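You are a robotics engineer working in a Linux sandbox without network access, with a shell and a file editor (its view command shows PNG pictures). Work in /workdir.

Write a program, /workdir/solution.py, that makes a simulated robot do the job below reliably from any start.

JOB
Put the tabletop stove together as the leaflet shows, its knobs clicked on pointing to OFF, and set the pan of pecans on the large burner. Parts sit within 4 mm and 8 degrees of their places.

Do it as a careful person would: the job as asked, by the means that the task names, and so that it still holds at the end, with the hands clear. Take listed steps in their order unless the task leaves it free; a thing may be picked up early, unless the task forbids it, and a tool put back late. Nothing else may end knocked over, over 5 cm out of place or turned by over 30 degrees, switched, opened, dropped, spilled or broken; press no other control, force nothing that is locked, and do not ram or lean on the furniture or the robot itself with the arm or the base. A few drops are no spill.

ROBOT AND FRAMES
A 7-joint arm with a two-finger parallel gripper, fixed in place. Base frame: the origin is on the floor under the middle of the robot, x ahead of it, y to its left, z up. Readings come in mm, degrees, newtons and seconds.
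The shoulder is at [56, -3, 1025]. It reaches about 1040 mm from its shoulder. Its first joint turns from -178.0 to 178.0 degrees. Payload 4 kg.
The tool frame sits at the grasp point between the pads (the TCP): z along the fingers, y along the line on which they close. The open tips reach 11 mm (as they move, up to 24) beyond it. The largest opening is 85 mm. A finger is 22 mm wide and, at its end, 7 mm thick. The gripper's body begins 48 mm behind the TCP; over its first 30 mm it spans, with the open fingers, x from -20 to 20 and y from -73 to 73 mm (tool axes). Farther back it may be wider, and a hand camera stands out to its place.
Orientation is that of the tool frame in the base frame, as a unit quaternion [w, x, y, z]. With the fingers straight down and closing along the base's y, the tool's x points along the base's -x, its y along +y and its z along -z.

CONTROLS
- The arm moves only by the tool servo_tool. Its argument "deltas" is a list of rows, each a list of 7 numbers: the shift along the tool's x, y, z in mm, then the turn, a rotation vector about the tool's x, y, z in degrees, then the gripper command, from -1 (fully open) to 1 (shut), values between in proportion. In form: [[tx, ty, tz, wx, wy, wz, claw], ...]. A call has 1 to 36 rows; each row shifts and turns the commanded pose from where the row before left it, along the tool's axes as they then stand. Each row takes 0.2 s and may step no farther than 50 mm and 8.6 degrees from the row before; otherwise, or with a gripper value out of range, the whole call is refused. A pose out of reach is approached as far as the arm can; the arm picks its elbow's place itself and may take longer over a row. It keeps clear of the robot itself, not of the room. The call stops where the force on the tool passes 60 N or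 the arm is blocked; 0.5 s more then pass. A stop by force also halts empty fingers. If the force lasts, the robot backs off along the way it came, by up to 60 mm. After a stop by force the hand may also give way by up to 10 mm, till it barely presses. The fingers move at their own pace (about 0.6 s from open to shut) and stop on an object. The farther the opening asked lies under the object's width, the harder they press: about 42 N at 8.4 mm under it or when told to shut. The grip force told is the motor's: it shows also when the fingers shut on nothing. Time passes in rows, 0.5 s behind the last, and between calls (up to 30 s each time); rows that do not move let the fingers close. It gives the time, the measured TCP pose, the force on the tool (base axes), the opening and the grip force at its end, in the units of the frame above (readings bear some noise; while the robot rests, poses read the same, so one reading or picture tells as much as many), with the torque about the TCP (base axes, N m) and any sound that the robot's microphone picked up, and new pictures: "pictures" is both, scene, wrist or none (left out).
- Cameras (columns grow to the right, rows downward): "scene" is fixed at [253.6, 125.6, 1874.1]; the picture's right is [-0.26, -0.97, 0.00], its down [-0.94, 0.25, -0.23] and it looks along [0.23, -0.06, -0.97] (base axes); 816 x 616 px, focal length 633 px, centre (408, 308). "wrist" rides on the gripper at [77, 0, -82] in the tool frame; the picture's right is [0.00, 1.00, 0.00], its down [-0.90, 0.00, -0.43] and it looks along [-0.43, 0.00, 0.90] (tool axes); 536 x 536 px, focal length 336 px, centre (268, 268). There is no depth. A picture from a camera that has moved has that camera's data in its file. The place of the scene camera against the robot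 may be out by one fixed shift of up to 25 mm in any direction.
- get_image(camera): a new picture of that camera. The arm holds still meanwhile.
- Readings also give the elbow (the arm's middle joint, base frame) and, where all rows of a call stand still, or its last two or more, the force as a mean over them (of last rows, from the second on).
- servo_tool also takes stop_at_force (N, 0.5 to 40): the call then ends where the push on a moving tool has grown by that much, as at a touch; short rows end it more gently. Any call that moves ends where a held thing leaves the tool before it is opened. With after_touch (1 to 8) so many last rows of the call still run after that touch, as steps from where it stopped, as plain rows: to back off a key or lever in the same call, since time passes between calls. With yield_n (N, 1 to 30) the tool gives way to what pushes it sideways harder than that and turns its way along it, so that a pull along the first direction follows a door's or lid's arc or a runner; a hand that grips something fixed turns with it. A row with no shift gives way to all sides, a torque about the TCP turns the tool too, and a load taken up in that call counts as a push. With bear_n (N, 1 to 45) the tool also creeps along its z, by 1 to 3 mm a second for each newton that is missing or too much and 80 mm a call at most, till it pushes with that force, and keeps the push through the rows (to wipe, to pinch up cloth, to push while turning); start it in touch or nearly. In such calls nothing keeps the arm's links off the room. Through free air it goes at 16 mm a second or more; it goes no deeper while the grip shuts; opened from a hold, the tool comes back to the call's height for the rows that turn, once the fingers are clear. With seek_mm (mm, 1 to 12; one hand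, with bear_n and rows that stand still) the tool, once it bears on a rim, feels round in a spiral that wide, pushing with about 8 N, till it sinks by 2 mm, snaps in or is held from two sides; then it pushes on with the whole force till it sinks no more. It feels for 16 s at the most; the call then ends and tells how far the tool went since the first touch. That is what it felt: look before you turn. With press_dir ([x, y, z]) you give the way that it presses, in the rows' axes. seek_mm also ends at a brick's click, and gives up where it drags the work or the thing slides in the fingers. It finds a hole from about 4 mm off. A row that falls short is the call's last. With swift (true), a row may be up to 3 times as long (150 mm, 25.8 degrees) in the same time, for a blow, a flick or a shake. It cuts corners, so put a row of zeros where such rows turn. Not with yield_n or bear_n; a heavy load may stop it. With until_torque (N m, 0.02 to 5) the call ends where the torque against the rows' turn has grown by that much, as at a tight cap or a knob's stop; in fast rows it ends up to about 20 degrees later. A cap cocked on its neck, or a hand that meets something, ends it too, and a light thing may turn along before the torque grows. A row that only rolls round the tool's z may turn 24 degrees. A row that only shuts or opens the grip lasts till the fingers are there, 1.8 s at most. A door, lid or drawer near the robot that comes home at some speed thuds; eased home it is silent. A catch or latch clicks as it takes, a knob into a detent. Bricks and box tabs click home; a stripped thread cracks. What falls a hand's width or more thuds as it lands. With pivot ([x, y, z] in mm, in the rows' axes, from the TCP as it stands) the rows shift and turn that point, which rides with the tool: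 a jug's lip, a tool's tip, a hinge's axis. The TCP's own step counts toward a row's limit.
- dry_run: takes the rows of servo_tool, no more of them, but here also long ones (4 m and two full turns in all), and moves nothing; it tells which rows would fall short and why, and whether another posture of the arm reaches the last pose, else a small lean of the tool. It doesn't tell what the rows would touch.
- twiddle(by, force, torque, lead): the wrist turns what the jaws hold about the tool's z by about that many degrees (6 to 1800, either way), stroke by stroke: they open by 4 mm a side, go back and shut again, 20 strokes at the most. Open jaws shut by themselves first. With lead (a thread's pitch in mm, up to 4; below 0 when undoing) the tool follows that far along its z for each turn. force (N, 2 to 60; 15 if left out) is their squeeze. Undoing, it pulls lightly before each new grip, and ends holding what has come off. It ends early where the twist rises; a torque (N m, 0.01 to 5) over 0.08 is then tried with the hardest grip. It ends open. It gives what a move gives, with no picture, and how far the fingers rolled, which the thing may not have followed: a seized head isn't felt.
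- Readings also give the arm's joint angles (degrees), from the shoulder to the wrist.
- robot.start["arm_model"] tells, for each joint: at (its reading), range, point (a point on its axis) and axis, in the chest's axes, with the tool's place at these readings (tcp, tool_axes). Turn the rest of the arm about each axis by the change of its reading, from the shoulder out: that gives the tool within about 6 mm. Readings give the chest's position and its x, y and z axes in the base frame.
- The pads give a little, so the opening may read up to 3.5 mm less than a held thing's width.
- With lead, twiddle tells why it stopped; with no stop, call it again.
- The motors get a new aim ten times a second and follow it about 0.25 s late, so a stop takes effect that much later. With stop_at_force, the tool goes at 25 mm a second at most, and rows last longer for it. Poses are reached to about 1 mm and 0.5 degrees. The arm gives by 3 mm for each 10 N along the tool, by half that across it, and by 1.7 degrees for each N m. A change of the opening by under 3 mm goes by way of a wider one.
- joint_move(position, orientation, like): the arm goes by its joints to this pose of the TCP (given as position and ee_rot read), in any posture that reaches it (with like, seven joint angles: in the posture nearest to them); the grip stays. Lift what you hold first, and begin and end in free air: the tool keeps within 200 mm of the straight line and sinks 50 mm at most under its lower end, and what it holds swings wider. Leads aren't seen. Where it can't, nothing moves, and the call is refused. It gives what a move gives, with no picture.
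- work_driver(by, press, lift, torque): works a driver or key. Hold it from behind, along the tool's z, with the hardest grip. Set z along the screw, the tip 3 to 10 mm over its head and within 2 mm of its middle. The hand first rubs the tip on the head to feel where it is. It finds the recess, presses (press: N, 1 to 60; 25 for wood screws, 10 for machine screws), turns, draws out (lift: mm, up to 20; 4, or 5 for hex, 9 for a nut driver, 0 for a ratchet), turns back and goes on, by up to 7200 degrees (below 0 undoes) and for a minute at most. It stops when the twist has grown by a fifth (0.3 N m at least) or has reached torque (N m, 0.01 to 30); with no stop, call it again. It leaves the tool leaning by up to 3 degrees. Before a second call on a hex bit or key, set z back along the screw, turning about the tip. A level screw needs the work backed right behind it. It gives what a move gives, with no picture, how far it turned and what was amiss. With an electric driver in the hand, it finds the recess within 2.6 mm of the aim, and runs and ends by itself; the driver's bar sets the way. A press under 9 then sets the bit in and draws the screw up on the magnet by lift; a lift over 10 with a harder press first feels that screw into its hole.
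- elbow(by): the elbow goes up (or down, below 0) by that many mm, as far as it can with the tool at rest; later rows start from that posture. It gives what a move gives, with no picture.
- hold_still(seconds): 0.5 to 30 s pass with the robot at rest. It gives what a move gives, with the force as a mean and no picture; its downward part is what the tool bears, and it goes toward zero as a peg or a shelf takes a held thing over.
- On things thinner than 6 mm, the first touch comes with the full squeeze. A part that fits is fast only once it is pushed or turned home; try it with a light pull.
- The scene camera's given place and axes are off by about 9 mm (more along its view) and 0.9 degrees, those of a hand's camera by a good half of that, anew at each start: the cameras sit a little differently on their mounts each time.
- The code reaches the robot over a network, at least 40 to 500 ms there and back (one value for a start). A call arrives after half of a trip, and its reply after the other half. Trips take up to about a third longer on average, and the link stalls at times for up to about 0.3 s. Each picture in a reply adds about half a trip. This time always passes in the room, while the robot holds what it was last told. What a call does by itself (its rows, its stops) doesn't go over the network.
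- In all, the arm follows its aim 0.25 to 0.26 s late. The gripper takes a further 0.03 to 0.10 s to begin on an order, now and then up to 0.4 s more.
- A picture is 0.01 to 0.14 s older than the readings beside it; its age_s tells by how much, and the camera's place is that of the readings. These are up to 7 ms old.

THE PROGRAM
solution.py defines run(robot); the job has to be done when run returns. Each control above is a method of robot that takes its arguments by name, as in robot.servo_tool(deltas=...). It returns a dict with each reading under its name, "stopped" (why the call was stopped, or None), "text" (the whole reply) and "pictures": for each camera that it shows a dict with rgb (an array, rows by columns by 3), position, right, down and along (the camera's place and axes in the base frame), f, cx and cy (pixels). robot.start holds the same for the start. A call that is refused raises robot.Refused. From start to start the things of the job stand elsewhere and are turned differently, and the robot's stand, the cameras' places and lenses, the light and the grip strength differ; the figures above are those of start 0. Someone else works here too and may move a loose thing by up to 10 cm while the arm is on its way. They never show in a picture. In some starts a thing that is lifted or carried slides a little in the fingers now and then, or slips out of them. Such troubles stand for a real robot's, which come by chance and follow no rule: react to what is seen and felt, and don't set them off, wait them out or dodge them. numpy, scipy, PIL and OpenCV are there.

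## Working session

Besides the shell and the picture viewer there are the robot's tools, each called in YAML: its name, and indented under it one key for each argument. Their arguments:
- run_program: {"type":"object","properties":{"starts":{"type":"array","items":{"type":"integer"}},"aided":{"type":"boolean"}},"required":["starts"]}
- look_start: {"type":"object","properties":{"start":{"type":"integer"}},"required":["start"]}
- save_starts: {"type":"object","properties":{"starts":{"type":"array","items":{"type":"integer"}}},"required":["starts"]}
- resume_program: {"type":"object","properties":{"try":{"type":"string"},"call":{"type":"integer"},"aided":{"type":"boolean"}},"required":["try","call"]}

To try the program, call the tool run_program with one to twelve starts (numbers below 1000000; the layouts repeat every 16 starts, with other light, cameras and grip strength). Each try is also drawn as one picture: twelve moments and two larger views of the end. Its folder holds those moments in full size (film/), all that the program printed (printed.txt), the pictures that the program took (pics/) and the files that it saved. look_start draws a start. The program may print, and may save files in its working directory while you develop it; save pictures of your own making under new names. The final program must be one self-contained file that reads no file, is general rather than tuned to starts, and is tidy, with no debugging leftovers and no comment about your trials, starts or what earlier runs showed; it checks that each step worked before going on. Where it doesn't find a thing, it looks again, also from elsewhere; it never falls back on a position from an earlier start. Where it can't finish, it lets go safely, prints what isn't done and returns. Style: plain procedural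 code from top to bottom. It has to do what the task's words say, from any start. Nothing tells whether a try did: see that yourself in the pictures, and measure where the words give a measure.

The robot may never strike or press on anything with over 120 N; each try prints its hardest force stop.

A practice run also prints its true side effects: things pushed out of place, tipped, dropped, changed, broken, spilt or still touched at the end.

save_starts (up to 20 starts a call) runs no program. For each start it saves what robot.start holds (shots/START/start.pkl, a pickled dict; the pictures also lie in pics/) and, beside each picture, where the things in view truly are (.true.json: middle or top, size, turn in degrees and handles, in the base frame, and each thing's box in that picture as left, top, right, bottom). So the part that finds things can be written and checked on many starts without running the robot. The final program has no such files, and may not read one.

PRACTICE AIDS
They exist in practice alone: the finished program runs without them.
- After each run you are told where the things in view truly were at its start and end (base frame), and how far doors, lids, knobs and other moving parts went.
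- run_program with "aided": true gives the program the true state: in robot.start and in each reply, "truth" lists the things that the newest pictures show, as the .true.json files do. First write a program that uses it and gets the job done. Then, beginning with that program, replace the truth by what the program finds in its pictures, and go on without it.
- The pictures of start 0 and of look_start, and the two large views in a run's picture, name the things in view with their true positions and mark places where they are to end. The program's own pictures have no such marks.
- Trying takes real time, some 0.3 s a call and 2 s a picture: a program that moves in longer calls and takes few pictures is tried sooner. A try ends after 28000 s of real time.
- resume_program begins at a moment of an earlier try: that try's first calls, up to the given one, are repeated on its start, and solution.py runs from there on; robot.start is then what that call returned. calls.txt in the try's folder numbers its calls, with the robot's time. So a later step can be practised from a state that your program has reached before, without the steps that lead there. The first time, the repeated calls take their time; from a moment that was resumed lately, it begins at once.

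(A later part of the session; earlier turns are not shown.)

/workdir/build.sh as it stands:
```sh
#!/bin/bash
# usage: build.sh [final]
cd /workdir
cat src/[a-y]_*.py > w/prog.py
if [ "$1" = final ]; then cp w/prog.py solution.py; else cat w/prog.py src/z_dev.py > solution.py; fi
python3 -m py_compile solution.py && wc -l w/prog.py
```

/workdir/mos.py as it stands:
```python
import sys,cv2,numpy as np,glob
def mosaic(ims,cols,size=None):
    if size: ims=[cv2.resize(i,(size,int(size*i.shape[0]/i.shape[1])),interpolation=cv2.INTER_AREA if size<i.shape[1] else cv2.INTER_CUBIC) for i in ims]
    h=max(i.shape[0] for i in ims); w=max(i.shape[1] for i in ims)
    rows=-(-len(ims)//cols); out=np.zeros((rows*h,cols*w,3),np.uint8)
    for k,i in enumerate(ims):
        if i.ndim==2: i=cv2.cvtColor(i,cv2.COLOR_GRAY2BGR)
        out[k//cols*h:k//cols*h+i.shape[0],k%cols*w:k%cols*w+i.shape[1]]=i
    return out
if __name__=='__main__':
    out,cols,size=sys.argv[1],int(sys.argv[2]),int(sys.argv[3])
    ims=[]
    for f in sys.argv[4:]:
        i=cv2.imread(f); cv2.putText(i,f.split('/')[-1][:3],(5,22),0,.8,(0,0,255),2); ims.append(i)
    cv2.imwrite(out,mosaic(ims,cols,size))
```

```bash
cd /workdir; cat src/e_job.py src/z_dev.py
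```

```text
# ---------------------------------------------------------------- looking round

def rise_to(job, height):
    with suppress(OutOfReach):
        if job.aim[2, 3] < height:
            move(job, raised(job.aim, height - job.aim[2, 3]))


def face_table(job):
    """Brings the arm, elbow up and wrist in mid range, over the table in front of it."""
    hand = viewpoint(job, job.shoulder + (430, -30, 300), 0, 18)
    x, y, z, w = Rotation.from_matrix(hand[:3, :3]).as_quat().tolist()
    try:
        reply = job.robot.joint_move(position=hand[:3, 3].tolist(), orientation=[w, x, y, z],
                                     like=[0, 15, 0, 70, 0, 85, 0])
    except job.robot.Refused:
        return rise_to(job, hand[2, 3])
    take_readings(job, reply)
    job.aim = job.hand


def find_stove(job):
    """Looks down on the table in front of the robot until the stove shows."""
    for x, y in ((430, -30), (430, 280), (430, -330), (620, 0)):
        eye = job.shoulder + (x, y, 300)
        view = look(job, eye, 0)
        for level in eye[2] - np.array([520, 460, 590]):
            seen = spot_stove(job, view, level)
            if seen.score > KEPT_SHARE:
                job.stove.pose, job.stove.sure = seen.pose, True
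                return
    raise Stuck("the stove was not found")


def fit_mount(job, sights):
    """Fits the camera's place on the hand and the stove's pose to (view, points, pixels)."""
    start = job.stove.pose

    def errors(x):
        place, misses = start @ pose(x[6:9], x[9]), [x[:6] / (1, 1, 1, 0.15, 0.15, 0.15) / 4]
        for view, points, pixels in sights:
            view.camera = view.given @ twist(x[:3], x[3:6])
            misses.append((project(view, apply(place, points)) - pixels).ravel())
        return np.concatenate(misses)

    best = least_squares(errors, np.zeros(10), loss="soft_l1")
    job.mount, job.stove.pose = twist(best.x[:3], best.x[3:6]), start @ pose(best.x[6:9], best.x[9])
    return np.sqrt(np.mean(best.fun ** 2))


def calibrate(job):
    """Measures the stove from all round, and with it how the camera sits on the hand."""
    sights, error = [], np.inf
    for turn, tilt in ((0, 10), (130, 35), (0, 42), (-130, 35)):
        view = look_at(job, job.stove.pose[:3, 3], 290, turn, tilt)
        seen = stove_near(view, job.stove.pose, [], (10, 10, 10, 1, 1, 1))
        if seen.score > KEPT_SHARE:
            points = visible_edges(view, seen, [])[0]
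            sights.append((view, points, project(view, apply(seen.pose, points))))
            error = fit_mount(job, sights)
    job.calibrated = len(sights) == 4 and error < 0.8
    job.table = job.stove.pose[2, 3] - STOVE_HEIGHT


def survey(job):
    """Finds the stove, then the leaflet and the parts beside and behind it."""
    for _ in range(3):
        job.mount = np.eye(4)
        find_stove(job)
        calibrate(job)
        if job.calibrated:
            break
    else:
        raise Stuck("the stove could not be measured")
    for offset in (0, 60, -60):
        for part in job.parts:
            part.pose, part.sure = None, False
        for x, y, yaw in ((100, -320, -90), (200, 0, 0), (100, 320, 90)):
            view = look(job, job.stove.pose[:3, 3] + (x + offset, y, 420), yaw, 21)
            spot_leaflet(job, view)
            scan(job, view)
        if all(part.sure or search(job, part) for part in job.parts):
            break
    feet = [apply(thing.pose, skin(thing.shape.solids[:1], 20)) for thing in others(job)]
    job.table_area = cv2.convexHull(np.vstack(feet)[:, :2].astype(np.float32))


def search_views(job, part):
    """Looks over the table bit by bit, beginning where the part was last seen."""
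    middle = job.stove.pose[:3, 3]
    spots = [middle + (x, y, 300) for x in (-60, 250) for y in (-450, -150, 150, 450)]
    if part.pose is not None:
        spots.append(np.append(part.pose[:2, 3], middle[2] + 300))
        spots.sort(key=lambda spot: np.linalg.norm(spot[:2] - part.pose[:2, 3]))
    for spot in spots:
        view = look(job, spot)
        scan(job, view)
        yield view


def search(job, part):
    """Tells whether the part was found standing on the table."""
    return any(part.sure for _ in search_views(job, part))


def examine(job, part):
    """Finds a part however and wherever it lies, looking at each likely place from three sides."""
    form, places, tried = part.kind, [], []
    for view in search_views(job, part):
        found = ([(99, apply(part.pose, UP * form.top / 2))] if part.sure
                 else likely_places(job, view, part))
        places += [(score, spot, view.camera[:3, 3]) for score, spot in found]
        places = [place for place in places if all(np.linalg.norm(place[1] - old) > 20 for old in tried)]
        if not places:
            continue
        _, spot, eye = max(places, key=lambda place: place[0])
        tried.append(spot)
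        views = [look_at(job, spot, 170 + 1.4 * form.radius, turn, 28) for turn in (120, 0, -120)]
        fit = best_lie(job, views, part, spot, eye)
        part.sure = fit.score > KEPT_SHARE
        if part.sure:
            part.shape, change = overturned(form) if lean(fit.pose) > 115 else (form, np.eye(4))
            part.pose = fit.pose @ change
            if lean(part.pose) < 4:
                part.pose = pose(part.pose[:3, 3], heading(part.pose))
            return
    raise Stuck(f"the {form.name} was not found")


def look_down_on(job, part, x=0, y=0):
    return look(job, part.pose[:3, 3] + (x, y, 170 + 1.4 * part.shape.radius))


def locate(job, part):
    """Measures a part, with its notch, pointer or handle, from right above."""
    for x, y in ((0, 0), (0, 0), (-30, 30), (30, -30), (-30, -30)):
        if not part.sure and not search(job, part):
            break
        before = part.pose
        view = look_down_on(job, part, x, y)
        scan(job, view)
        if part.sure and apart(before, part.pose) < 20 and (
                part.shape.period != 360 or turn_to_mark(view, part, covers(job, part))):
            return
    raise Mishap(f"the {part.shape.name} could not be measured")


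def review(job):
    """Checks from above that the stove and what has been put on it are where they should be."""
    before = job.stove.pose
    view = look(job, before[:3, 3] + (30, 0, 360))
    seen = stove_near(view, before, covers(job, job.stove), (10, 10, FIXED, FIXED, FIXED, 3))
    if seen.score < KEPT_SHARE:
        seen = spot_stove(job, view, before[2, 3])
    if seen.score > FOUND_SHARE and np.abs(steps_of([before, seen.pose])).max() > 3:
        job.stove.pose = seen.pose
    placed = [part for part in job.parts if part.done]
    for part in placed:
        part.pose = job.stove.pose @ inverse(before) @ part.pose
    for part in placed:
        covered = any(other.side == part.side and other.shape.family == COVERED_BY.get(part.shape.family)
                      for other in placed)
        if not covered and not stands_at(view, part, covers(job, part)):
            part.done = sits_at(job, look_down_on(job, part), part, part.pose)


# ---------------------------------------------------------------- handling a part

APPROACH = 80.0
COVERED_BY = {"base": "ring", "ring": "cap", "cap": "grate", "grate": "pan"}


def stands_at(view, part, things):
    """Whether the picture shows the part where it is thought to be."""
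    seen = new_thing(part.shape, part.pose)
    measure(view, seen, things)
    part.score = seen.score
    return seen.score > KEPT_SHARE and apart(seen.pose, part.pose) < 4


def pick(job, part, grip):
    """Grasps a part, looking at it from just above and again between the open fingers."""
    form, planned = part.shape, part.pose
    gap = hand_room(job, part, planned, grip)[0]
    job.asked_opening = wide_opening(form)
    travel(job, raised(planned @ grip, APPROACH))
    scan(job, take_view(job))
    if not part.sure or np.abs(steps_of([planned, part.pose])).max() > 4:
        raise Mishap(f"the {form.name} has been moved")
    if hand_room(job, part, part.pose, grip)[0] < min(gap - 3, 3):
        raise Mishap(f"something has come too near the {form.name}")
    target = part.pose @ grip
    if feel(job, raised(target, 25), 5, 5) or feel(job, target, 5, 2.5):
        raise Mishap(f"the fingers met something on the way to the {form.name}")
    if part.doubts < 2 and not stands_at(take_view(job), part, covers(job, part)):
        part.doubts += 1
        raise Mishap(f"the {form.name} is not between the fingers")
    part.doubts = 0
    set_opening(job, 0)
    if not gripping(job, part):
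        raise Mishap(f"the fingers did not close on the {form.name}")
    job.held, job.grip = part, inverse(part.pose) @ job.hand
    job.grip = job.grip @ pose((0, (inverse(job.grip) @ grip)[1, 3], 0))


def measure_held(job, view):
    """Finds how the part now lies in the fingers; tells whether it showed."""
    part, things = job.held, covers(job, job.held)
    pads = job.hand @ pose((0, 0, tip_reach(job.opening) - 6))
    fits = [new_thing(part.shape, part.pose)]
    for sag in (-8, -6, -4, -2, 0, 2, 4, 6, 8) if part.shape is GRATE else (0,):
        slides = [pads @ twist((x, 0, z), (sag, turn, 0)) @ inverse(pads) @ part.pose
                  for x in range(-12, 13, 2) for z in range(-4, 11, 2) for turn in range(-18, 19, 3)]
        fits.append(new_thing(part.shape, best_pose(view, part, things, slides)))
    slack = (4, 1, 4, 4, 4, 3) if part.shape is GRATE else (4, 1, 4, 1.5, 4, FIXED)
    for fit in fits:
        fit_edges([view], fit, things, slack, (5, 3, 2, 1.5),
                              frame=inverse(fit.pose) @ pads)
    fit = max(fits, key=lambda fit: fit.score + 0.05 * (fit is fits[0]))
    part.score = fit.score
    if fit.score < KEPT_SHARE:
        return False
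    if part.shape is KNOB:
        turn_to_mark(view, fit, things)
    part.pose, job.grip = fit.pose, inverse(fit.pose) @ job.hand
    return True


def bring_above(job, goal):
    """Holds the part level right above its goal, allowing for any slide in the fingers.
    The pan sags a little and rights itself when it is set down."""
    part = job.held
    above = raised(goal, part.shape.entry + 22)
    for _ in range(3):
        travel(job, above @ job.grip)
        if part.shape is not PAN and not measure_held(job, take_view(job)):
            raise Mishap(f"the {part.shape.name} does not lie right in the fingers")
        if np.abs(steps_of([part.pose, above])).max() < 4:
            break
    if hand_room(job, part, goal, job.grip)[0] < 0.5 or strain(job, goal @ job.grip) > 150:
        raise Mishap(f"the {part.shape.name} has slid too far in the fingers")
    move(job, raised(goal, part.shape.entry + 8) @ job.grip)


def lower(job, goal):
    """Lowers the held part until it bears; tells whether it has gone home."""
    part, form, job.heard = job.held, job.held.shape, ""
    feel(job, raised(goal, -8) @ job.grip, 6 if form.period == 0 else 9, 1.6)
    if form is not KNOB:
        return part.pose[2, 3] - goal[2, 3] < (form.entry if form is PAN else 3.5)
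    if "snap" not in job.heard:
        feel(job, raised(job.aim, -8), 14, 0.7)
    return "snap" in job.heard


def release(job, way=UP):
    part, job.held = job.held, None
    set_opening(job, wide_opening(part.shape))
    move(job, pose(APPROACH * way) @ job.aim)


def sits_at(job, view, part, goal):
    """Measures a part that has been let go; tells whether it is at its goal."""
    form, things = part.shape, covers(job, part)
    tilt = 1 if form is PAN else 4
    slack = (4, 4, 4, tilt, tilt, 4 if form.radius > 50 else FIXED)
    near = [pose((x, y, 0)) @ goal for x in range(-14, 15, 2) for y in range(-14, 15, 2)]
    fits = [new_thing(form, place)
            for place in (goal, part.pose, best_pose(view, new_thing(form, goal), things, near))]
    for fit in fits:
        fit_edges([view], fit, things, slack, (5, 3, 2, 1.5))
    fit = max(fits, key=lambda fit: fit.score)
    part.score = fit.score
    part.sure = fit.score > KEPT_SHARE
    if not part.sure or (form is KNOB and not turn_to_mark(view, fit, things)):
        return False
    part.pose = fit.pose
    miss = steps_of([place @ pose(UP * form.level) for place in (goal, fit.pose)])[0]
    return np.linalg.norm(miss[:3]) < 2.8 and np.abs(miss[3:5 if form is PAN else 6]).max() < 5


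def set_aside(job, goal=None):
    """Puts what the hand holds down on a free spot of the table, as upright as it can."""
    part = job.held
    if goal is None:
        goals = righting_goals(job, part) if part.shape.radius < PAN.radius else free_spots(job, part)
        goal = best_goal(job, part, job.grip, goals, 250)[0]
    if goal is None:
        raise Stuck(f"there is no room to put the {part.shape.name} down")
    travel(job, raised(goal, 30) @ job.grip)
    feel(job, raised(goal, -10) @ job.grip, 5, 2)
    release(job, -job.aim[:3, 2])
    part.sure = part.shape is part.kind and lean(goal) < 5
    part.shape, part.pose = part.kind, goal if part.sure else pose((*goal[:2, 3], job.table))


def clear_way(job, part, blocker):
    """Moves a loose part that lies over or against the one that is wanted."""
    blocker.tries += 1
    locate(job, blocker)
    plan = plan_grasp(job, blocker, free_spots(job, blocker))
    if plan is None or hand_room(job, blocker, blocker.pose, plan[0])[0] < 0:
        raise Mishap(f"the {blocker.shape.name} cannot be moved off the {part.shape.name}")
    pick(job, blocker, plan[0])
    set_aside(job, plan[1])


def take_nearer_twin(job, part):
    """Grates and knobs are alike: lets the one that lies nearer go to this side."""
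    seat = seat_of(job, part)
    for twin in job.parts:
        if (twin.shape is part.shape and twin.sure and part.sure and not twin.done
                and apart(twin.pose, seat) < apart(part.pose, seat)):
            part.pose, twin.pose = twin.pose, part.pose


def make_room(job, part, grip):
    """Checks that the part can be taken with this grip; first moves any loose part in its way."""
    loose = [other for other in job.parts if other is not part and other.sure and not other.done]
    gap, blocker = room(apply(part.pose, skin(part.shape.solids, 6)) + UP * 8, loose)
    if gap > 1 or lean(part.pose) > 4:
        gap, blocker = hand_room(job, part, part.pose, grip)
    if gap < 2 and any(blocker is other for other in loose):
        clear_way(job, part, blocker)
        raise Mishap(f"the {blocker.shape.name} lay in the way of the {part.shape.name}")
    if gap < -3 or strain(job, part.pose @ grip) > 200:
        raise Mishap(f"the {part.shape.name} cannot be reached")


def stand_up(job, part):
    """Examines a part and, while it lies on its side or upside down, tips it toward upright."""
    for _ in range(4):
        examine(job, part)
        if lean_left(part, part.pose) < 45:
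            return
        grip = plan_righting(job, part)
        make_room(job, part, grip)
        pick(job, part, grip)
        set_aside(job)
    raise Mishap(f"the {part.shape.name} does not stand up")


def put_in_place(job, part):
    """Takes a part from where it lies to its place and checks that it sits there."""
    form = part.kind
    if part.tries > 1:
        stand_up(job, part)
    else:
        take_nearer_twin(job, part)
    locate(job, part)
    grip, goal = plan_grasp(job, part, goals_for(job, part))
    make_room(job, part, grip)
    pick(job, part, grip)
    for _ in range(3):
        bring_above(job, goal)
        if lower(job, goal):
            break
    else:
        raise Mishap(f"the {form.name} does not go home")
    release(job)
    part.done = (sits_at(job, take_view(job), part, goal)
                 or sits_at(job, look_down_on(job, part), part, goal))
    if not part.done:
        raise Mishap(f"the {form.name} does not sit right")


def free_hand(job):
    """Sets down whatever is held, lifts the open hand clear and untwists the arm."""
    if job.held is not None:
        set_aside(job)
    if job.asked_opening == 0:
        set_opening(job, min(job.opening + 20, 85))
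    if job.table is not None:
        rise_to(job, job.table + 170)
        if abs(job.joints[2]) > 50 or abs(job.joints[4]) > 90 or job.joints[5] < 0:
            rise_to(job, job.table + 340)
            face_table(job)


# ---------------------------------------------------------------- the job

def new_job(robot):
    start = robot.start
    job = SimpleNamespace(robot=robot, held=None, grip=None, heard="", asked_opening=85,
                          table=None, mount=np.eye(4), calibrated=False, wood_warmth=None,
                          stove=new_thing(STOVE), leaflet=new_thing(LEAFLET),
                          parts=[new_thing(form, side=side) for form, side in STEPS])
    take_readings(job, start)
    job.aim = job.hand
    job.shoulder = np.add(start["chest position"], (*start["arm_model"]["point"][0][:2], 0))
    job.lens = inverse(job.hand) @ camera_pose(start["pictures"]["wrist"])
    return job


def assemble(job):
    """Puts the parts in place in the leaflet's order, beginning a step again if it goes wrong."""
    doubtful = False
    for _ in range(60):
        try:
            free_hand(job)
            if doubtful or all(part.done for part in job.parts):
                doubtful = False
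                review(job)
            part = next((part for part in job.parts if not part.done), None)
            if part is None:
                return
            part.tries += 1
            if part.tries > 12:
                raise Stuck(f"the {part.shape.name} could not be put in its place")
            put_in_place(job, part)
        except Mishap as mishap:
            print(f"Again: {mishap}.")
            doubtful = True
    raise Stuck("too much went wrong")


def let_go(job):
    """Leaves the hand empty and clear; if there is no free spot, sets things down where it is."""
    try:
        free_hand(job)
    except (Stuck, Mishap):
        if job.held is not None:
            feel(job, raised(job.aim, job.table - 10 - job.held.pose[2, 3]), 7, 4)
            release(job)


def run(robot):
    job = new_job(robot)
    try:
        face_table(job)
        survey(job)
        assemble(job)
        print("The stove is together and the pan stands on the large burner.")
    except (Stuck, Mishap, robot.Refused) as trouble:
        print(f"Stopped: {trouble}.")
        with suppress(Mishap, robot.Refused):
            let_go(job)
        print("Not in place:", ", ".join(part.shape.name for part in job.parts if not part.done))


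# ================================================================ development hooks (not in the final file)
import pickle as _pk, time as _tm, sys as _sy
np.set_printoptions(precision=1, suppress=True, linewidth=200)
_D = SimpleNamespace(job=None, views=[], n=0, t=0, truth=None, calls=[])

_log = []
_print = print
def print(*a):
    _log.append(' '.join(map(str, a)))
    if not _log[-1].startswith('   '): _print(*a)

def _wrap(name, show=None):
    f = globals()[name]
    def g(*a, **k):
        r = f(*a, **k)
        if show:
            m = show(r, *a, **k)
            if m: print(f'   [{_D.n} t={_D.t:.0f} v{len(_D.views)-1}] {name}', m)
        return r
    globals()[name] = g

def _p(P): return None if P is None else f'{P[:3,3]} h{heading(P):.1f} l{lean(P):.1f}'

class _Rec:
    def __init__(s, robot): s._r = robot; s.start = robot.start; s.Refused = robot.Refused
    def __getattr__(s, name):
        def call(**k):
            r = getattr(s._r, name)(**k); _D.n += 1; _D.t = r.get('t', _D.t)
            _D.calls.append((name, k, {q: v for q, v in r.items() if q != 'pictures'}))
            if r.get('stopped') and 'as much as was asked' not in r['stopped'] or r.get('heard'):
                print(f'   [{_D.n} t={_D.t:.0f}] !', r.get('stopped'), r.get('heard'), r.get('position'), r.get('opening'), r.get('contact_force'))
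            if name == 'get_image':
                j = _D.job
                _D.views.append(dict(pic=r['pictures']['wrist'], truth=r.get('truth'), n=_D.n, caller=[_sy._getframe(i).f_code.co_name for i in range(2, 7)],
                    state=_pk.dumps({q: v for q, v in vars(j).items() if q not in ('robot', 'stove', 'leaflet', 'parts', 'held')}),
                    things=[(t.shape.name + '~' * (t.shape is not t.kind), t.side, t.pose, t.sure, t.done, t is j.held) for t in [j.stove, j.leaflet] + j.parts]))
            return r
        return call

def _nj(r, *a): _D.job = r
_wrap('new_job', _nj)
_wrap('calibrate', lambda r, j: f'{_p(j.stove.pose)} mount {j.mount[:3,3]} {j.calibrated}')
_wrap('survey', lambda r, j: '\n' + '\n'.join(f'      {t.shape.name} {_p(t.pose)} {t.score:.2f}' for t in [j.leaflet] + j.parts))
_wrap('search', lambda r, j, p: f'{p.shape.name} {_p(p.pose)}')
_wrap('plan_grasp', lambda r, j, p, g: r and f'{p.shape.name} {_p(p.pose)} pick {hand_angles(j, p.pose @ r[0])} room {hand_room(j, p, p.pose, r[0])[0]:.0f} strain {strain(j, p.pose @ r[0]):.0f} | place {hand_angles(j, r[1] @ r[0])} room {hand_room(j, p, r[1], r[0])[0]:.0f} strain {strain(j, r[1] @ r[0]):.0f}')
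_wrap('best_lie', lambda r, j, v, p, s, e: f'{p.shape.name} spot {s} -> {_p(r.pose)} sc {r.score:.2f} hits {r.hits:.0f}')
_wrap('likely_places', lambda r, *a: str([(round(float(s), 1), p.round().tolist()) for s, p in r]))
_wrap('plan_righting', lambda r, j, p: f'{p.shape.name} pick {hand_angles(j, p.pose @ r)} wrist {wrist_angles(j, p.pose @ r)} room {hand_room(j, p, p.pose, r)[0]:.0f} strain {strain(j, p.pose @ r):.0f}')
_wrap('face_table', lambda r, j: 'done')
_rel = release
def release(job, *a):
    if a: print(f'   [{_D.n} t={_D.t:.0f}] release at', _p(job.held.pose), 'left', round(lean_left(job.held, job.held.pose)), 'low', round(lowest(job.held.shape, job.held.pose) - job.table, 1), hand_angles(job, job.hand), job.joints)
    return _rel(job, *a)
def _pk_(r, j, p, g): _D.grip = g
_wrap('pick', _pk_)
_wrap('measure_held', lambda r, j, v: f'{r} sc {j.held.score:.2f} slide {steps_of([inverse(_D.grip), inverse(j.grip)])[0]} op {j.opening}')
_wrap('lower', lambda r, j, g: f'{j.held.pose[2,3]-g[2,3]:.1f} {r} off {steps_of([g, j.held.pose])[0]} {j.heard}')
_wrap('stands_at', lambda r, v, p, t: f'{r} sc {p.score:.2f} {p.shape.name}')
_wrap('stove_near', lambda r, *a: f'sc {r.score:.2f} {_p(r.pose)}')
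_wrap('spot_stove', lambda r, *a: f'sc {r.score:.2f} {_p(r.pose)}')
_wrap('review', lambda r, j: f'{_p(j.stove.pose)} {[int(p.done) for p in j.parts]}')
_wrap('sits_at', lambda r, j, v, p, g: f'{r} sc {p.score:.2f} {steps_of([g, p.pose])[0]} {p.shape.name}')
_wrap('set_aside', lambda r, j, *a: 'done')
_run = run

def run(robot):
    t0 = _tm.process_time()
    try:
        _run(_Rec(robot))
    finally:
        print('calls', _D.n, 'views', len(_D.views), 'sim time', _D.t, 'cpu', round(_tm.process_time() - t0))
        open('dev.txt', 'w').write('\n'.join(_log) + '\n')
        for v in _D.views:
            v['pic'] = dict(v['pic'], rgb=cv2.imencode('.png', np.asarray(v['pic']['rgb']), [cv2.IMWRITE_PNG_COMPRESSION, 3])[1].tobytes())
        _pk.dump(dict(views=_D.views[:70], calls=_D.calls), open('log.pkl', 'wb'))
        for i in range(70, len(_D.views), 70):
            _pk.dump(_D.views[i:i + 70], open(f'log{i // 70}.pkl', 'wb'))
```

```bash
cd /workdir; ./build.sh; cat odd.py tlib.py show.py; ls runs | tail -20; cat dev/drops.py; nproc; df -h /workdir | tail -1
```

```text
1542 w/prog.py
import sys,glob,re,os,numpy as np
for d in sorted(glob.glob(f'/workdir/runs/{int(sys.argv[1]):03d}_*')):
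    print('==',d.split('/')[-1]); part=''
    for l in open(d+('/dev.txt' if os.path.exists(d+'/dev.txt') else '/printed.txt')):
        l=l.rstrip(); m=re.search(r'plan_grasp (.*?) \[',l)
        if m: part=m.group(1)
        show=not l.startswith('   ') and not l.startswith('The stove') and not l.startswith('calls') or ' search ' in l or (' ! ' in l and 'snap' not in l) or "False" in l or 'set_aside' in l
        m=re.search(r'slide \[(.*?)\]',l)
        if m and len(sys.argv)>2:
            v=np.array(m.group(1).split(),float); show|=bool(abs(v[:5]).max()>float(sys.argv[2]))
        m=re.search(r'lower (\S+)',l)
        if m: show|=abs(float(m.group(1)))>2.5
        if show: print(f'{part[:18]:18s}',l.strip()[:170])
import sys,pickle,time,numpy as np,cv2
sys.path.insert(0,'/workdir/w')
from prog import *
from mos import mosaic
np.set_printoptions(precision=2,suppress=True,linewidth=200)
def newjob():
    job=SimpleNamespace(mount=np.eye(4),calibrated=False,wood_warmth=None,held=None,table=None,opening=85)
    job.stove=new_thing(STOVE); job.leaflet=new_thing(LEAFLET)
    job.parts=[new_thing(f,None,s) for f,s in STEPS]
    return job
def logview(job,l):
    q=l['ee_rot']; job.hand=pose(l['position']); job.hand[:3,:3]=Rotation.from_quat([q[1],q[2],q[3],q[0]]).as_matrix(); job.opening=l['opening']
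    return make_view(job,l['pic'])
def draw(view,things,s=2,crop=None,extra=None):
    im=cv2.resize(np.clip(view.rgb,0,255).astype(np.uint8)[...,::-1],None,fx=s,fy=s,interpolation=cv2.INTER_CUBIC)
    allp=[]
    for t in things:
        if t.pose is None: continue
        if t.shape.edges is None: P=skin(t.shape.solids,10)
        else:
            P=visible_edges(view,t,[o for o in things if o.pose is not None])[0]
            if t.shape is STOVE: P=np.vstack([P,STOVE.rim[:,:3]])
        if len(P)==0: continue
        uv=project(view,apply(t.pose,P)); 
        if crop is t: allp=uv
        for q in uv:
            if abs(q).max()<2000: cv2.circle(im,tuple(int(v) for v in((q+.5)*s-.5)*8),7,(0,0,255),-1,cv2.LINE_AA,3)
    if crop is not None and len(allp):
        lo=np.clip(allp.min(0)-20,0,535)*s; hi=np.clip(allp.max(0)+20,0,535)*s
        im=im[int(lo[1]):int(hi[1]),int(lo[0]):int(hi[0])]
    return im

def calib(job,L,n):
    V=[logview(job,l) for l in L[:n]]
    x=[x for x in L[0]['truth'] if 'tabletop' in x['name']][0]
    job.stove.pose=pose((*x['centre'][:2],806),x['yaw']+90); job.stove.sure=True
    ms=(4,4,4,.5,.5,.5)
    fit_edges(V,job.stove,[],(10,10,10,1e-3,1e-3,2),(10,6),edges=np.vstack([STOVE.rim,STOVE.edges]),mount_slack=ms)
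    fit_edges(V,job.stove,[],(10,10,10,1e-3,1e-3,2),(4,2,1.5),mount_slack=ms)
    job.mount=inverse(V[0].given)@V[0].camera; job.calibrated=True; job.table=job.stove.pose[2,3]-66
def truth_pose(t):
    n=t['name']; c=np.array(t['centre'],float); y=t['yaw']
    if 'pan' in n: c=c-57.5*ray(y)
    if 'base' in n: y-=90
    if 'knob' in n or 'tabletop' in n: y+=90
    return pose((c[0],c[1],t['foot_top_z'][0]+(66 if 'tabletop' in n else 0)),y)
def compare(part,truth):
    T=[truth_pose(t) for t in truth if t['name'].endswith(part.shape.name)]
    if not T: return None
    P=min(T,key=lambda P:apart(P,part.pose)); per=getattr(part.shape,'period',360)
    return np.array([*(part.pose[:3,3]-P[:3,3]),wrap(heading(part.pose)-heading(P),per) if per else 0])
import glob
def load(run):
    d=glob.glob(f'/workdir/runs/{run:03d}_*')[0] if isinstance(run,int) else run
    L=pickle.load(open(d+'/log.pkl','rb'))
    for f in sorted(glob.glob(d+'/log[0-9].pkl')): L['views']+=pickle.load(open(f,'rb'))
    for v in L['views']:
        if isinstance(v['pic']['rgb'],bytes): v['pic']['rgb']=cv2.imdecode(np.frombuffer(v['pic']['rgb'],np.uint8),1)
    return L
FORMS={f.name:f for f in [STOVE,LEAFLET]+[f for f,_ in STEPS]}
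def restore(e):
    job=SimpleNamespace(**pickle.loads(e['state'])); T=[]; job.held=None
    for n,side,P,sure,done,held in e['things']:
        t=new_thing(FORMS[n.strip('~')],P,side); t.shape=overturned(t.kind)[0] if '~' in n else t.kind; t.sure=sure; t.done=done; T.append(t)
        if held: job.held=t
    job.stove,job.leaflet,job.parts=T[0],T[1],T[2:]
    return job,make_view(job,e['pic'])
def blurred(e,s,rng=np.random.default_rng(0)):
    if not s: return e
    lin=(np.asarray(e['pic']['rgb'],np.float32)/255)**2.2
    out=cv2.GaussianBlur(lin,(0,0),s)**(1/2.2)*255+rng.normal(0,1.0,lin.shape)
    return dict(e,pic=dict(e['pic'],rgb=np.clip(out.round(),0,255).astype(np.uint8)))
def drop(k):
    s=pickle.load(open(f'/workdir/w/drop{k:03d}.pkl','rb'))
    for v in s['views']: v['pic']['rgb']=cv2.imdecode(np.frombuffer(v['pic']['rgb'],np.uint8),1)
    return s
NDROP=len(glob.glob('/workdir/w/drop???.pkl'))
from tlib import *
# show.py rundir cols size idx...
L=load('/workdir/runs/'+sys.argv[1])['views']; ims=[]
for i in map(int,sys.argv[4:]):
    job,v=restore(L[i]); im=draw(v,others(job),2 if int(sys.argv[3])>540 else 1); cv2.putText(im,f"{i} {L[i]['caller'][:2]}",(4,16),0,.5,(0,255,0)); ims.append(im)
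cv2.imwrite('w/o.png',mosaic(ims,int(sys.argv[2]),int(sys.argv[3])))
011_start15
011_start9
014_start10
014_start112
014_start121
014_start122
014_start13
014_start130
014_start139
014_start14
015_start0
015_start3
016_start0
016_start10
016_start14
016_start3
016_start5
016_start7
017_start0
018_start3

# ---- data collection: drop parts in odd attitudes and photograph them
def assemble(job):
    rng = np.random.default_rng(int(abs(job.stove.pose[0, 3]) * 1000) % 100000)
    order = [job.parts[i] for i in rng.permutation([0, 1, 2, 3, 4, 5, 8, 9])] + [job.parts[6 + rng.integers(2)]]
    for part in order:
        try:
            free_hand(job)
            locate(job, part)
            form = part.shape
            mode = rng.choice(['flip', 'side', 'stove', 'near'], p=[.4, .25, .2, .15])
            if form is GRATE: mode = 'stove'
            gs = grips_for(form)
            if mode == 'flip':
                gs = [hand_pose(UP * (form.tips - 3 + 11 * .5), a, -30) @ pose((0, 0, 2 - tip_reach(form.width))) for a in range(0, 360, 10)]
            else:
                gs = gs[:len(gs) // 7]
            grip = min(gs, key=lambda g: strain(job, part.pose @ g) + crowding(hand_room(job, part, part.pose, g)[0]))
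            part.tries = 9
            pick(job, part, grip)
            spots = free_spots(job, part)
            at = spots[rng.integers(min(len(spots), 10))][0][:3, 3]
            pitch = {'flip': rng.uniform(95, 110), 'side': rng.uniform(55, 85), 'stove': rng.uniform(0, 25), 'near': rng.uniform(0, 30)}[mode]
            if mode == 'stove':
                at = apply(job.stove.pose, (rng.uniform(-110, 110), rng.uniform(-170, 170), 0))
                if form is GRATE: at = apply(job.stove.pose, (rng.uniform(-20, 60), rng.choice([-1, 1]) * rng.uniform(170, 215), 0))
            if mode == 'near':
                o = [p for p in job.parts if p is not part and p.sure and p.shape is not PAN]
                o = o[rng.integers(len(o))]
                d = unit((job.stove.pose[:3, 3] + (100, 0, 0) - o.pose[:3, 3]) * (1, 1, 0))
                at = o.pose[:3, 3] + d * (min(o.shape.radius, 79) + .3 * form.radius)
            move(job, raised(job.aim, 200))
            best = None
            for turn in (0, 30, -30, 60, -60, 90, -90):
                hand = hand_pose(at, azimuth(job, at) + turn, pitch)
                body = np.vstack([hand_points(wide_opening(form)), apply(inverse(job.grip), skin(form.solids, 10))])
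                pts = apply(hand, body)
                up = max(rise_needed(pts, others(job, part), 20), job.table + 20 - pts[:, 2].min()) + (0 if mode != 'stove' else 20)
                hand = raised(hand, up)
                c = up + strain(job, hand)
                if best is None or c < best[0]: best = c, hand
            hand = best[1]
            move(job, raised(hand, max(job.table + 260 - hand[2, 3], 0)))
            move(job, hand)
            job.held = None
            set_opening(job, 85)
            move(job, raised(job.aim, max(job.table + 260 - hand[2, 3], 10)))
            part.pose, part.sure, part.done = pose((*at[:2], job.table)), False, True
            look(job, np.append(at[:2], job.table + 366))
            T = [t for t in _D.views[-1]['truth'] if t['name'].endswith(form.name)]
            T = [t for t in T if not any(p is not part and p.shape is form and np.linalg.norm(p.pose[:2, 3] - t['centre'][:2]) < 15 for p in job.parts)]
            if not T:
                print('DROP', mode, form.name, 'lost'); continue
            t = min(T, key=lambda t: np.linalg.norm(at[:2] - t['centre'][:2]))
            c = np.array(t['centre'], float)
            print('DROP', mode, form.name, 'view', len(_D.views) - 1, 'pitch', round(pitch), 'z', round(hand[2, 3] - job.table), c, 'tilt', t['tilt'], 'went', round(np.linalg.norm(at[:2] - c[:2])))
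            _D.views[-1]['drop'] = ([p is part for p in job.parts].index(True), t, mode)
            part.pose = pose((c[0], c[1], t['foot_top_z'][1] - form.solids[:, 6].max()), t['yaw'])
            dist = 170 + 1.4 * form.radius
            look(job, c + (0, 0, dist))
            for turn in (0, 120, -120):
                yaw = azimuth(job, c) + turn
                look(job, apply(pose(c, yaw), dist * ray(90 - 28)[[0, 2, 1]]), yaw, 18 - 28)
            part.sure = True
        except Mishap as m:
            print('mishap', m)
            part.done = True
    raise Stuck('end')
2
/dev/vda        252G  2.1G   80G   3% /
```

run_program:
  starts: [10,112,121,139]
  aided: true

```text
start 10: the program ran to its end; ended at 1360 s after 458 calls; force stops 0; side effects: none; picture: runs/019_start10/film.png
truly, at the start (base frame, mm): tabletop stove middle [439.0, -18.0, 787.0], turned -89.0 degrees; large burner base middle [402.0, 256.0, 753.0], turned -99.0 degrees; large flame ring middle [402.0, 373.0, 749.0], turned 70.0 degrees; large burner cap middle [318.0, 401.0, 747.0], turned 90.0 degrees; burner grate middle [569.0, 328.0, 769.0], turned 24.0 degrees; small burner base middle [323.0, -319.0, 753.0], turned -96.0 degrees; small flame ring middle [448.0, -495.0, 749.0], turned -23.0 degrees; small burner cap middle [424.0, -414.0, 747.0], turned 5.0 degrees; burner grate middle [557.0, -364.0, 769.0], turned -89.0 degrees; pecan pan middle [753.0, -105.0, 781.0], turned 52.0 degrees; stove knob middle [308.0, 239.0, 752.0], turned -113.0 degrees; stove knob middle [413.0, -269.0, 752.0], turned -151.0 degrees
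truly, at the end (base frame, mm): tabletop stove middle [439.0, -18.0, 787.0], turned -89.0 degrees; large burner base middle [477.0, 82.0, 819.0], turned -89.0 degrees; large flame ring middle [478.0, 82.0, 835.0], turned 61.0 degrees; large burner cap middle [478.0, 82.0, 845.0], turned 46.0 degrees; burner grate middle [478.0, 82.0, 835.0], turned 1.0 degrees; small burner base middle [481.0, -117.0, 819.0], turned -90.0 degrees; small flame ring middle [481.0, -118.0, 835.0], turned 39.0 degrees; small burner cap middle [481.0, -118.0, 845.0], turned 5.0 degrees; burner grate middle [481.0, -117.0, 835.0], turned -89.0 degrees; pecan pan middle [753.0, -105.0, 781.0], turned 52.0 degrees; stove knob middle [340.0, 80.0, 821.0], turned -89.0 degrees; stove knob middle [413.0, -269.0, 752.0], turned -151.0 degrees
Again: the fingers met something on the way to the large flame ring.
Again: the arm has not reached its pose.
Again: the arm has not reached its pose.
Again: the arm has not reached its pose.
Again: the arm has not reached its pose.
Again: the arm has not reached its pose.
Again: the arm has not reached its pose.
Again: the arm has not reached its pose.
Again: the arm has not reached its pose.
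Again: the arm has not reached its pose.
Again: the arm has not reached its pose.
Again: the arm has not reached its pose.
Again: the arm has not reached its pose.
Stopped: the knob could not be put in its place.
Not in place: knob, pan
calls 458 views 140 sim time 1360.1 cpu 363

start 112: the program ran to its end; ended at 952 s after 336 calls; force stops 0; side effects: none; picture: runs/019_start112/film.png
truly, at the start (base frame, mm): tabletop stove middle [514.0, -40.0, 787.0], turned -89.0 degrees; large burner base middle [515.0, 293.0, 753.0], turned 166.0 degrees; large flame ring middle [430.0, 454.0, 749.0], turned -32.0 degrees; large burner cap middle [409.0, 253.0, 747.0], turned -94.0 degrees; burner grate middle [673.0, 329.0, 769.0], turned 9.0 degrees; small burner base middle [527.0, -433.0, 753.0], turned -100.0 degrees; small flame ring middle [389.0, -386.0, 749.0], turned 99.0 degrees; small burner cap middle [625.0, -354.0, 747.0], turned -83.0 degrees; burner grate middle [793.0, -379.0, 769.0], turned -55.0 degrees; pecan pan middle [794.0, -107.0, 781.0], turned 93.0 degrees; stove knob middle [514.0, 430.0, 752.0], turned 18.0 degrees; stove knob middle [472.0, -350.0, 752.0], turned 89.0 degrees
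truly, at the end (base frame, mm): tabletop stove middle [514.0, -40.0, 787.0], turned -89.0 degrees; burner grate middle [554.0, 60.0, 835.0], turned -89.0 degrees; small burner base middle [556.0, -140.0, 819.0], turned -89.0 degrees; small flame ring middle [556.0, -140.0, 835.0], turned 146.0 degrees; small burner cap middle [556.0, -140.0, 845.0], turned -68.0 degrees; burner grate middle [555.0, -141.0, 835.0], turned -89.0 degrees; pecan pan middle [580.0, 116.0, 905.0], turned 64.0 degrees; stove knob middle [416.0, 58.0, 821.0], turned -89.0 degrees; stove knob middle [418.0, -142.0, 821.0], turned -90.0 degrees
Again: the large burner base does not go home.
Again: the pan does not sit right.
Stopped: the pan was not found.
Not in place: pan
calls 336 views 113 sim time 952.0 cpu 189

start 121: the program ran to its end; ended at 635 s after 227 calls; force stops 0; side effects: none; picture: runs/019_start121/film.png
truly, at the start (base frame, mm): tabletop stove middle [427.0, -82.0, 787.0], turned -88.0 degrees; large burner base middle [434.0, 218.0, 753.0], turned -87.0 degrees; large flame ring middle [456.0, 364.0, 749.0], turned -180.0 degrees; large burner cap middle [368.0, 323.0, 747.0], turned 155.0 degrees; burner grate middle [612.0, 353.0, 769.0], turned -159.0 degrees; small burner base middle [447.0, -365.0, 753.0], turned 170.0 degrees; small flame ring middle [452.0, -489.0, 749.0], turned 157.0 degrees; small burner cap middle [289.0, -427.0, 747.0], turned 31.0 degrees; burner grate middle [630.0, -443.0, 769.0], turned -107.0 degrees; pecan pan middle [703.0, -148.0, 781.0], turned -98.0 degrees; stove knob middle [286.0, 254.0, 752.0], turned 96.0 degrees; stove knob middle [285.0, -551.0, 752.0], turned 60.0 degrees
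truly, at the end (base frame, mm): tabletop stove middle [427.0, -82.0, 787.0], turned -88.0 degrees; burner grate middle [463.0, 19.0, 835.0], turned -178.0 degrees; small burner base middle [470.0, -180.0, 819.0], turned -87.0 degrees; small flame ring middle [470.0, -180.0, 835.0], turned -156.0 degrees; small burner cap middle [470.0, -179.0, 845.0], turned 63.0 degrees; burner grate middle [471.0, -180.0, 835.0], turned 2.0 degrees; pecan pan middle [491.0, 71.0, 905.0], turned 63.0 degrees; stove knob middle [325.0, 14.0, 821.0], turned -87.0 degrees; stove knob middle [334.0, -186.0, 821.0], turned -88.0 degrees
Again: the pan has slipped out of the fingers.
The stove is together and the pan stands on the large burner.
calls 227 views 71 sim time 634.7 cpu 112

start 139: the program ran to its end; ended at 774 s after 257 calls; force stops 0; side effects: none; picture: runs/019_start139/film.png
truly, at the start (base frame, mm): tabletop stove middle [425.0, -17.0, 787.0], turned -89.0 degrees; large burner base middle [413.0, 278.0, 753.0], turned -116.0 degrees; large flame ring middle [382.0, 416.0, 749.0], turned -26.0 degrees; large burner cap middle [286.0, 391.0, 747.0], turned 176.0 degrees; burner grate middle [591.0, 406.0, 769.0], turned 67.0 degrees; small burner base middle [346.0, -335.0, 753.0], turned 97.0 degrees; small flame ring middle [476.0, -447.0, 749.0], turned -46.0 degrees; small burner cap middle [522.0, -298.0, 747.0], turned -116.0 degrees; burner grate middle [686.0, -388.0, 769.0], turned -83.0 degrees; pecan pan middle [704.0, -137.0, 781.0], turned -69.0 degrees; stove knob middle [305.0, 270.0, 752.0], turned -113.0 degrees; stove knob middle [367.0, -454.0, 752.0], turned -54.0 degrees
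truly, at the end (base frame, mm): tabletop stove middle [425.0, -17.0, 787.0], turned -89.0 degrees; burner grate middle [463.0, 85.0, 835.0], turned 1.0 degrees; small burner base middle [467.0, -115.0, 819.0], turned -89.0 degrees; small flame ring middle [467.0, -116.0, 835.0], turned -15.0 degrees; small burner cap middle [468.0, -117.0, 845.0], turned -84.0 degrees; burner grate middle [468.0, -116.0, 835.0], turned -89.0 degrees; pecan pan middle [491.0, 136.0, 905.0], turned 60.0 degrees; stove knob middle [326.0, 81.0, 821.0], turned -89.0 degrees; stove knob middle [330.0, -119.0, 821.0], turned -88.0 degrees
Again: the large flame ring has slipped out of the fingers.
Again: the large flame ring does not lie right in the fingers.
The stove is together and the pan stands on the large burner.
calls 257 views 80 sim time 773.9 cpu 160
```

```bash
cd /workdir; python3 odd.py 19 4; grep -n "plan_grasp knob" runs/019_start10/dev.txt | head -20; tail -30 runs/019_start112/dev.txt
```

```text
== 019_start10
large flame ring   Again: the fingers met something on the way to the large flame ring.
knob               Again: the arm has not reached its pose.
knob               Again: the arm has not reached its pose.
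knob               Again: the arm has not reached its pose.
knob               Again: the arm has not reached its pose.
knob               Again: the arm has not reached its pose.
knob               Again: the arm has not reached its pose.
knob               Again: the arm has not reached its pose.
knob               Again: the arm has not reached its pose.
knob               Again: the arm has not reached its pose.
knob               Again: the arm has not reached its pose.
knob               Again: the arm has not reached its pose.
knob               [405 t=1177 v122] stands_at False sc 0.13 grate
knob               [407 t=1181 v123] sits_at False sc 0.20 [-0.  0.  0.  0.  0. -0.] grate
grate              [427 t=1270 v131] measure_held True sc 0.79 slide [ 1.  -4.7 -0.3 -2.9 -0.6  0.5] op 49.0
grate              [431 t=1278 v132] measure_held True sc 0.85 slide [ 1.  -4.6  0.3 -2.9 -0.6  0.5] op 49.0
knob               Again: the arm has not reached its pose.
knob               Stopped: the knob could not be put in its place.
knob               Not in place: knob, pan
== 019_start112
large burner base  [30 t=111 v11] lower 7.9 False off [-1.1 -0.4  7.9 -0.1  0.1 -0.1]
large burner base  [33 t=115 v12] measure_held True sc 0.90 slide [  5.5  -0.5  -1.3  -0.2 -20.1  -0. ] op 57.8
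large burner base  [37 t=121 v13] measure_held True sc 0.85 slide [  5.8  -0.7  -1.6  -0.2 -20.1  -0. ] op 57.8
large burner base  [39 t=126 v13] lower 18.7 False off [-0.9  0.6 18.7  0.1 -0.3 -0. ]
large burner base  [42 t=130 v14] measure_held True sc 0.88 slide [  5.9  -0.7  -1.5  -0.1 -20.9  -0. ] op 57.8
large burner base  [44 t=135 v14] lower 19.4 False off [ 0.4  0.3 19.4 -0.   0.3  0.1]
large burner base  Again: the large burner base does not go home.
large burner base  [50 t=164 v14] set_aside done
grate              [193 t=539 v58] measure_held True sc 0.85 slide [-2.7 -0.1 -4.9 -0.   2.4 -0.2] op 49.2
pan                [253 t=691 v74] sits_at False sc 0.85 [ 4.3 -0.1  0.1  0.  -0.   0.3] pan
pan                [255 t=694 v75] sits_at False sc 0.84 [ 4.2  0.2  0.1  0.  -0.2 -0.2] pan
pan                Again: the pan does not sit right.
pan                Stopped: the pan was not found.
pan                Not in place: pan
== 019_start121
pan                [198 t=552] ! stopped in row 10: the held thing left the tool; the commanded pose is now the measured one None [656.5, -133.2, 900.0] 0.1 [0.2, 0.0, 0.8]
pan                Again: the pan has slipped out of the fingers.
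== 019_start139
large flame ring   [60 t=199] ! stopped in row 16: the held thing left the tool; the commanded pose is now the measured one thud [445.3, 155.9, 891.7] 0.0 [1.5, -2.3, 0.0]
large flame ring   Again: the large flame ring has slipped out of the fingers.
large flame ring   [84 t=280 v29] measure_held False sc 0.31 slide [-0.  -0.3  0.   0.1  0.1  0.3] op 57.6
large flame ring   Again: the large flame ring does not lie right in the fingers.
large flame ring   [90 t=310 v29] set_aside done
68:   [172 t=479 v55] plan_grasp knob [307.9 239.8 740.1] h-23.2 l0.0 pick [-97.3  -0.   -0. ] room 19 strain 5 | place [-45.   0.   0.] room 16 strain 1
75:   [195 t=528 v61] plan_grasp knob [ 413.1 -268.8  740.1] h-60.5 l0.0 pick [-53.2  -0.   -0. ] room 15 strain 2 | place [-6.2  0.   0. ] room 16 strain 0
83:   [215 t=587 v67] plan_grasp knob [ 413.  -268.7  739.4] h-60.4 l0.0 pick [-53.2  -0.   -0. ] room 15 strain 2 | place [-6.2  0.   0. ] room 16 strain 0
91:   [235 t=649 v73] plan_grasp knob [ 413.2 -268.8  739.8] h-60.2 l0.0 pick [-52.9  -0.   -0. ] room 15 strain 2 | place [-6.2  0.   0. ] room 16 strain 0
100:   [257 t=720 v79] plan_grasp knob [ 413.1 -268.7  739.9] h-60.3 l0.0 pick [-53.  -0.  -0.] room 15 strain 2 | place [-6.2  0.   0. ] room 16 strain 0
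108:   [277 t=784 v85] plan_grasp knob [ 413.  -268.8  739.9] h-60.4 l0.0 pick [-53.1  -0.   -0. ] room 15 strain 2 | place [-6.2  0.   0. ] room 16 strain 0
116:   [297 t=843 v91] plan_grasp knob [ 413.1 -269.   739.6] h-60.3 l0.0 pick [-53.  -0.  -0.] room 15 strain 2 | place [-6.2  0.   0. ] room 16 strain 0
125:   [319 t=913 v97] plan_grasp knob [ 413.  -268.8  739.9] h-60.2 l0.0 pick [-52.9  -0.    0. ] room 15 strain 2 | place [-6.2  0.   0. ] room 16 strain 0
133:   [339 t=974 v103] plan_grasp knob [ 413.1 -268.6  739.9] h-60.2 l0.0 pick [-53.  -0.   0.] room 15 strain 2 | place [-6.2  0.   0. ] room 16 strain 0
141:   [359 t=1037 v109] plan_grasp knob [ 413.1 -268.6  739.5] h-60.6 l0.0 pick [-53.4  -0.   -0. ] room 15 strain 2 | place [-6.2  0.   0. ] room 16 strain 0
150:   [381 t=1105 v115] plan_grasp knob [ 413.1 -268.4  739.7] h-60.3 l0.0 pick [-53.1  -0.    0. ] room 15 strain 2 | place [-6.2  0.   0. ] room 16 strain 0
158:   [401 t=1166 v121] plan_grasp knob [ 413.2 -268.6  739.7] h-60.1 l0.0 pick [-52.8  -0.    0. ] room 15 strain 2 | place [-6.2  0.   0. ] room 16 strain 0
175:   [452 t=1341 v138] plan_grasp knob [ 413.1 -268.8  739.8] h-60.3 l0.0 pick [-42.8 -10.    0. ] room 27 strain 4 | place [  3.8 -10.    0. ] room 16 strain 3
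   [253 t=691 v74] sits_at False sc 0.85 [ 4.3 -0.1  0.1  0.  -0.   0.3] pan
   [255 t=694 v75] sits_at False sc 0.84 [ 4.2  0.2  0.1  0.  -0.2 -0.2] pan
Again: the pan does not sit right.
   [257 t=698 v76] stove_near sc 0.93 [513.6 -39.6 806.8] h0.7 l0.0
   [257 t=698 v76] stands_at True sc 0.82 grate
   [257 t=698 v76] stands_at True sc 0.86 grate
   [257 t=698 v76] stands_at True sc 0.93 knob
   [257 t=698 v76] stands_at True sc 0.86 knob
   [257 t=698 v76] review [514.2 -39.6 806.8] h0.7 l0.0 [1, 1, 1, 1, 1, 1, 1, 1, 1, 1, 0]
   [265 t=722 v80] best_lie pan spot [554.8  64.5 906. ] -> [550.6  67.4 871.4] h0.0 l4.8 sc 0.29 hits 128
   [267 t=730 v81] likely_places [(2.0, [306.0, 95.0, 782.0]), (1.7, [555.0, 62.0, 848.0]), (1.4, [549.0, 62.0, 906.0])]
   [273 t=749 v84] best_lie pan spot [306.4  94.7 781.8] -> None sc 0.00 hits 0
   [275 t=756 v85] likely_places [(1.1, [905.0, 210.0, 782.0]), (1.0, [863.0, 186.0, 782.0]), (0.9, [911.0, 165.0, 782.0])]
   [281 t=775 v88] best_lie pan spot [555.4  61.7 847.8] -> [556.2  64.2 808.3] h0.0 l0.9 sc 0.40 hits 160
   [283 t=781 v89] likely_places [(1.2, [299.0, -112.0, 782.0]), (1.1, [299.0, -148.0, 782.0]), (1.0, [308.0, -25.0, 782.0])]
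   [289 t=800 v92] best_lie pan spot [ 299.1 -112.1  781.8] -> None sc 0.00 hits 0
   [291 t=807 v93] likely_places [(0.9, [624.0, -140.0, 848.0]), (0.7, [651.0, -170.0, 906.0]), (0.7, [621.0, -185.0, 848.0])]
   [297 t=826 v96] best_lie pan spot [ 299.1 -148.1  781.8] -> None sc 0.00 hits 0
   [300 t=837 v97] likely_places [(1.1, [299.0, 296.0, 782.0]), (0.9, [305.0, 554.0, 782.0]), (0.8, [323.0, 245.0, 782.0])]
   [306 t=856 v100] best_lie pan spot [299.2 295.5 781.8] -> None sc 0.00 hits 0
   [308 t=863 v101] likely_places [(1.0, [874.0, 464.0, 782.0]), (0.9, [862.0, 284.0, 782.0]), (0.9, [865.0, 362.0, 782.0])]
   [317 t=886 v104] best_lie pan spot [904.7 210.4 781.8] -> [891.8 193.8 762.3] h-0.2 l7.0 sc 0.22 hits 33
   [320 t=895 v105] likely_places [(1.3, [322.0, -351.0, 782.0]), (1.2, [298.0, -612.0, 782.0]), (1.0, [328.0, -483.0, 782.0])]
   [326 t=915 v108] best_lie pan spot [ 322.5 -350.9  781.8] -> None sc 0.00 hits 0
   [328 t=922 v109] likely_places [(1.0, [784.0, -537.0, 782.0]), (0.9, [709.0, -537.0, 782.0]), (0.8, [607.0, -537.0, 782.0])]
   [334 t=941 v112] best_lie pan spot [ 298.5 -611.9  781.8] -> None sc 0.00 hits 0
Stopped: the pan was not found.
   [336 t=952 v112] face_table done
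Not in place: pan
calls 336 views 113 sim time 952.0 cpu 189
```

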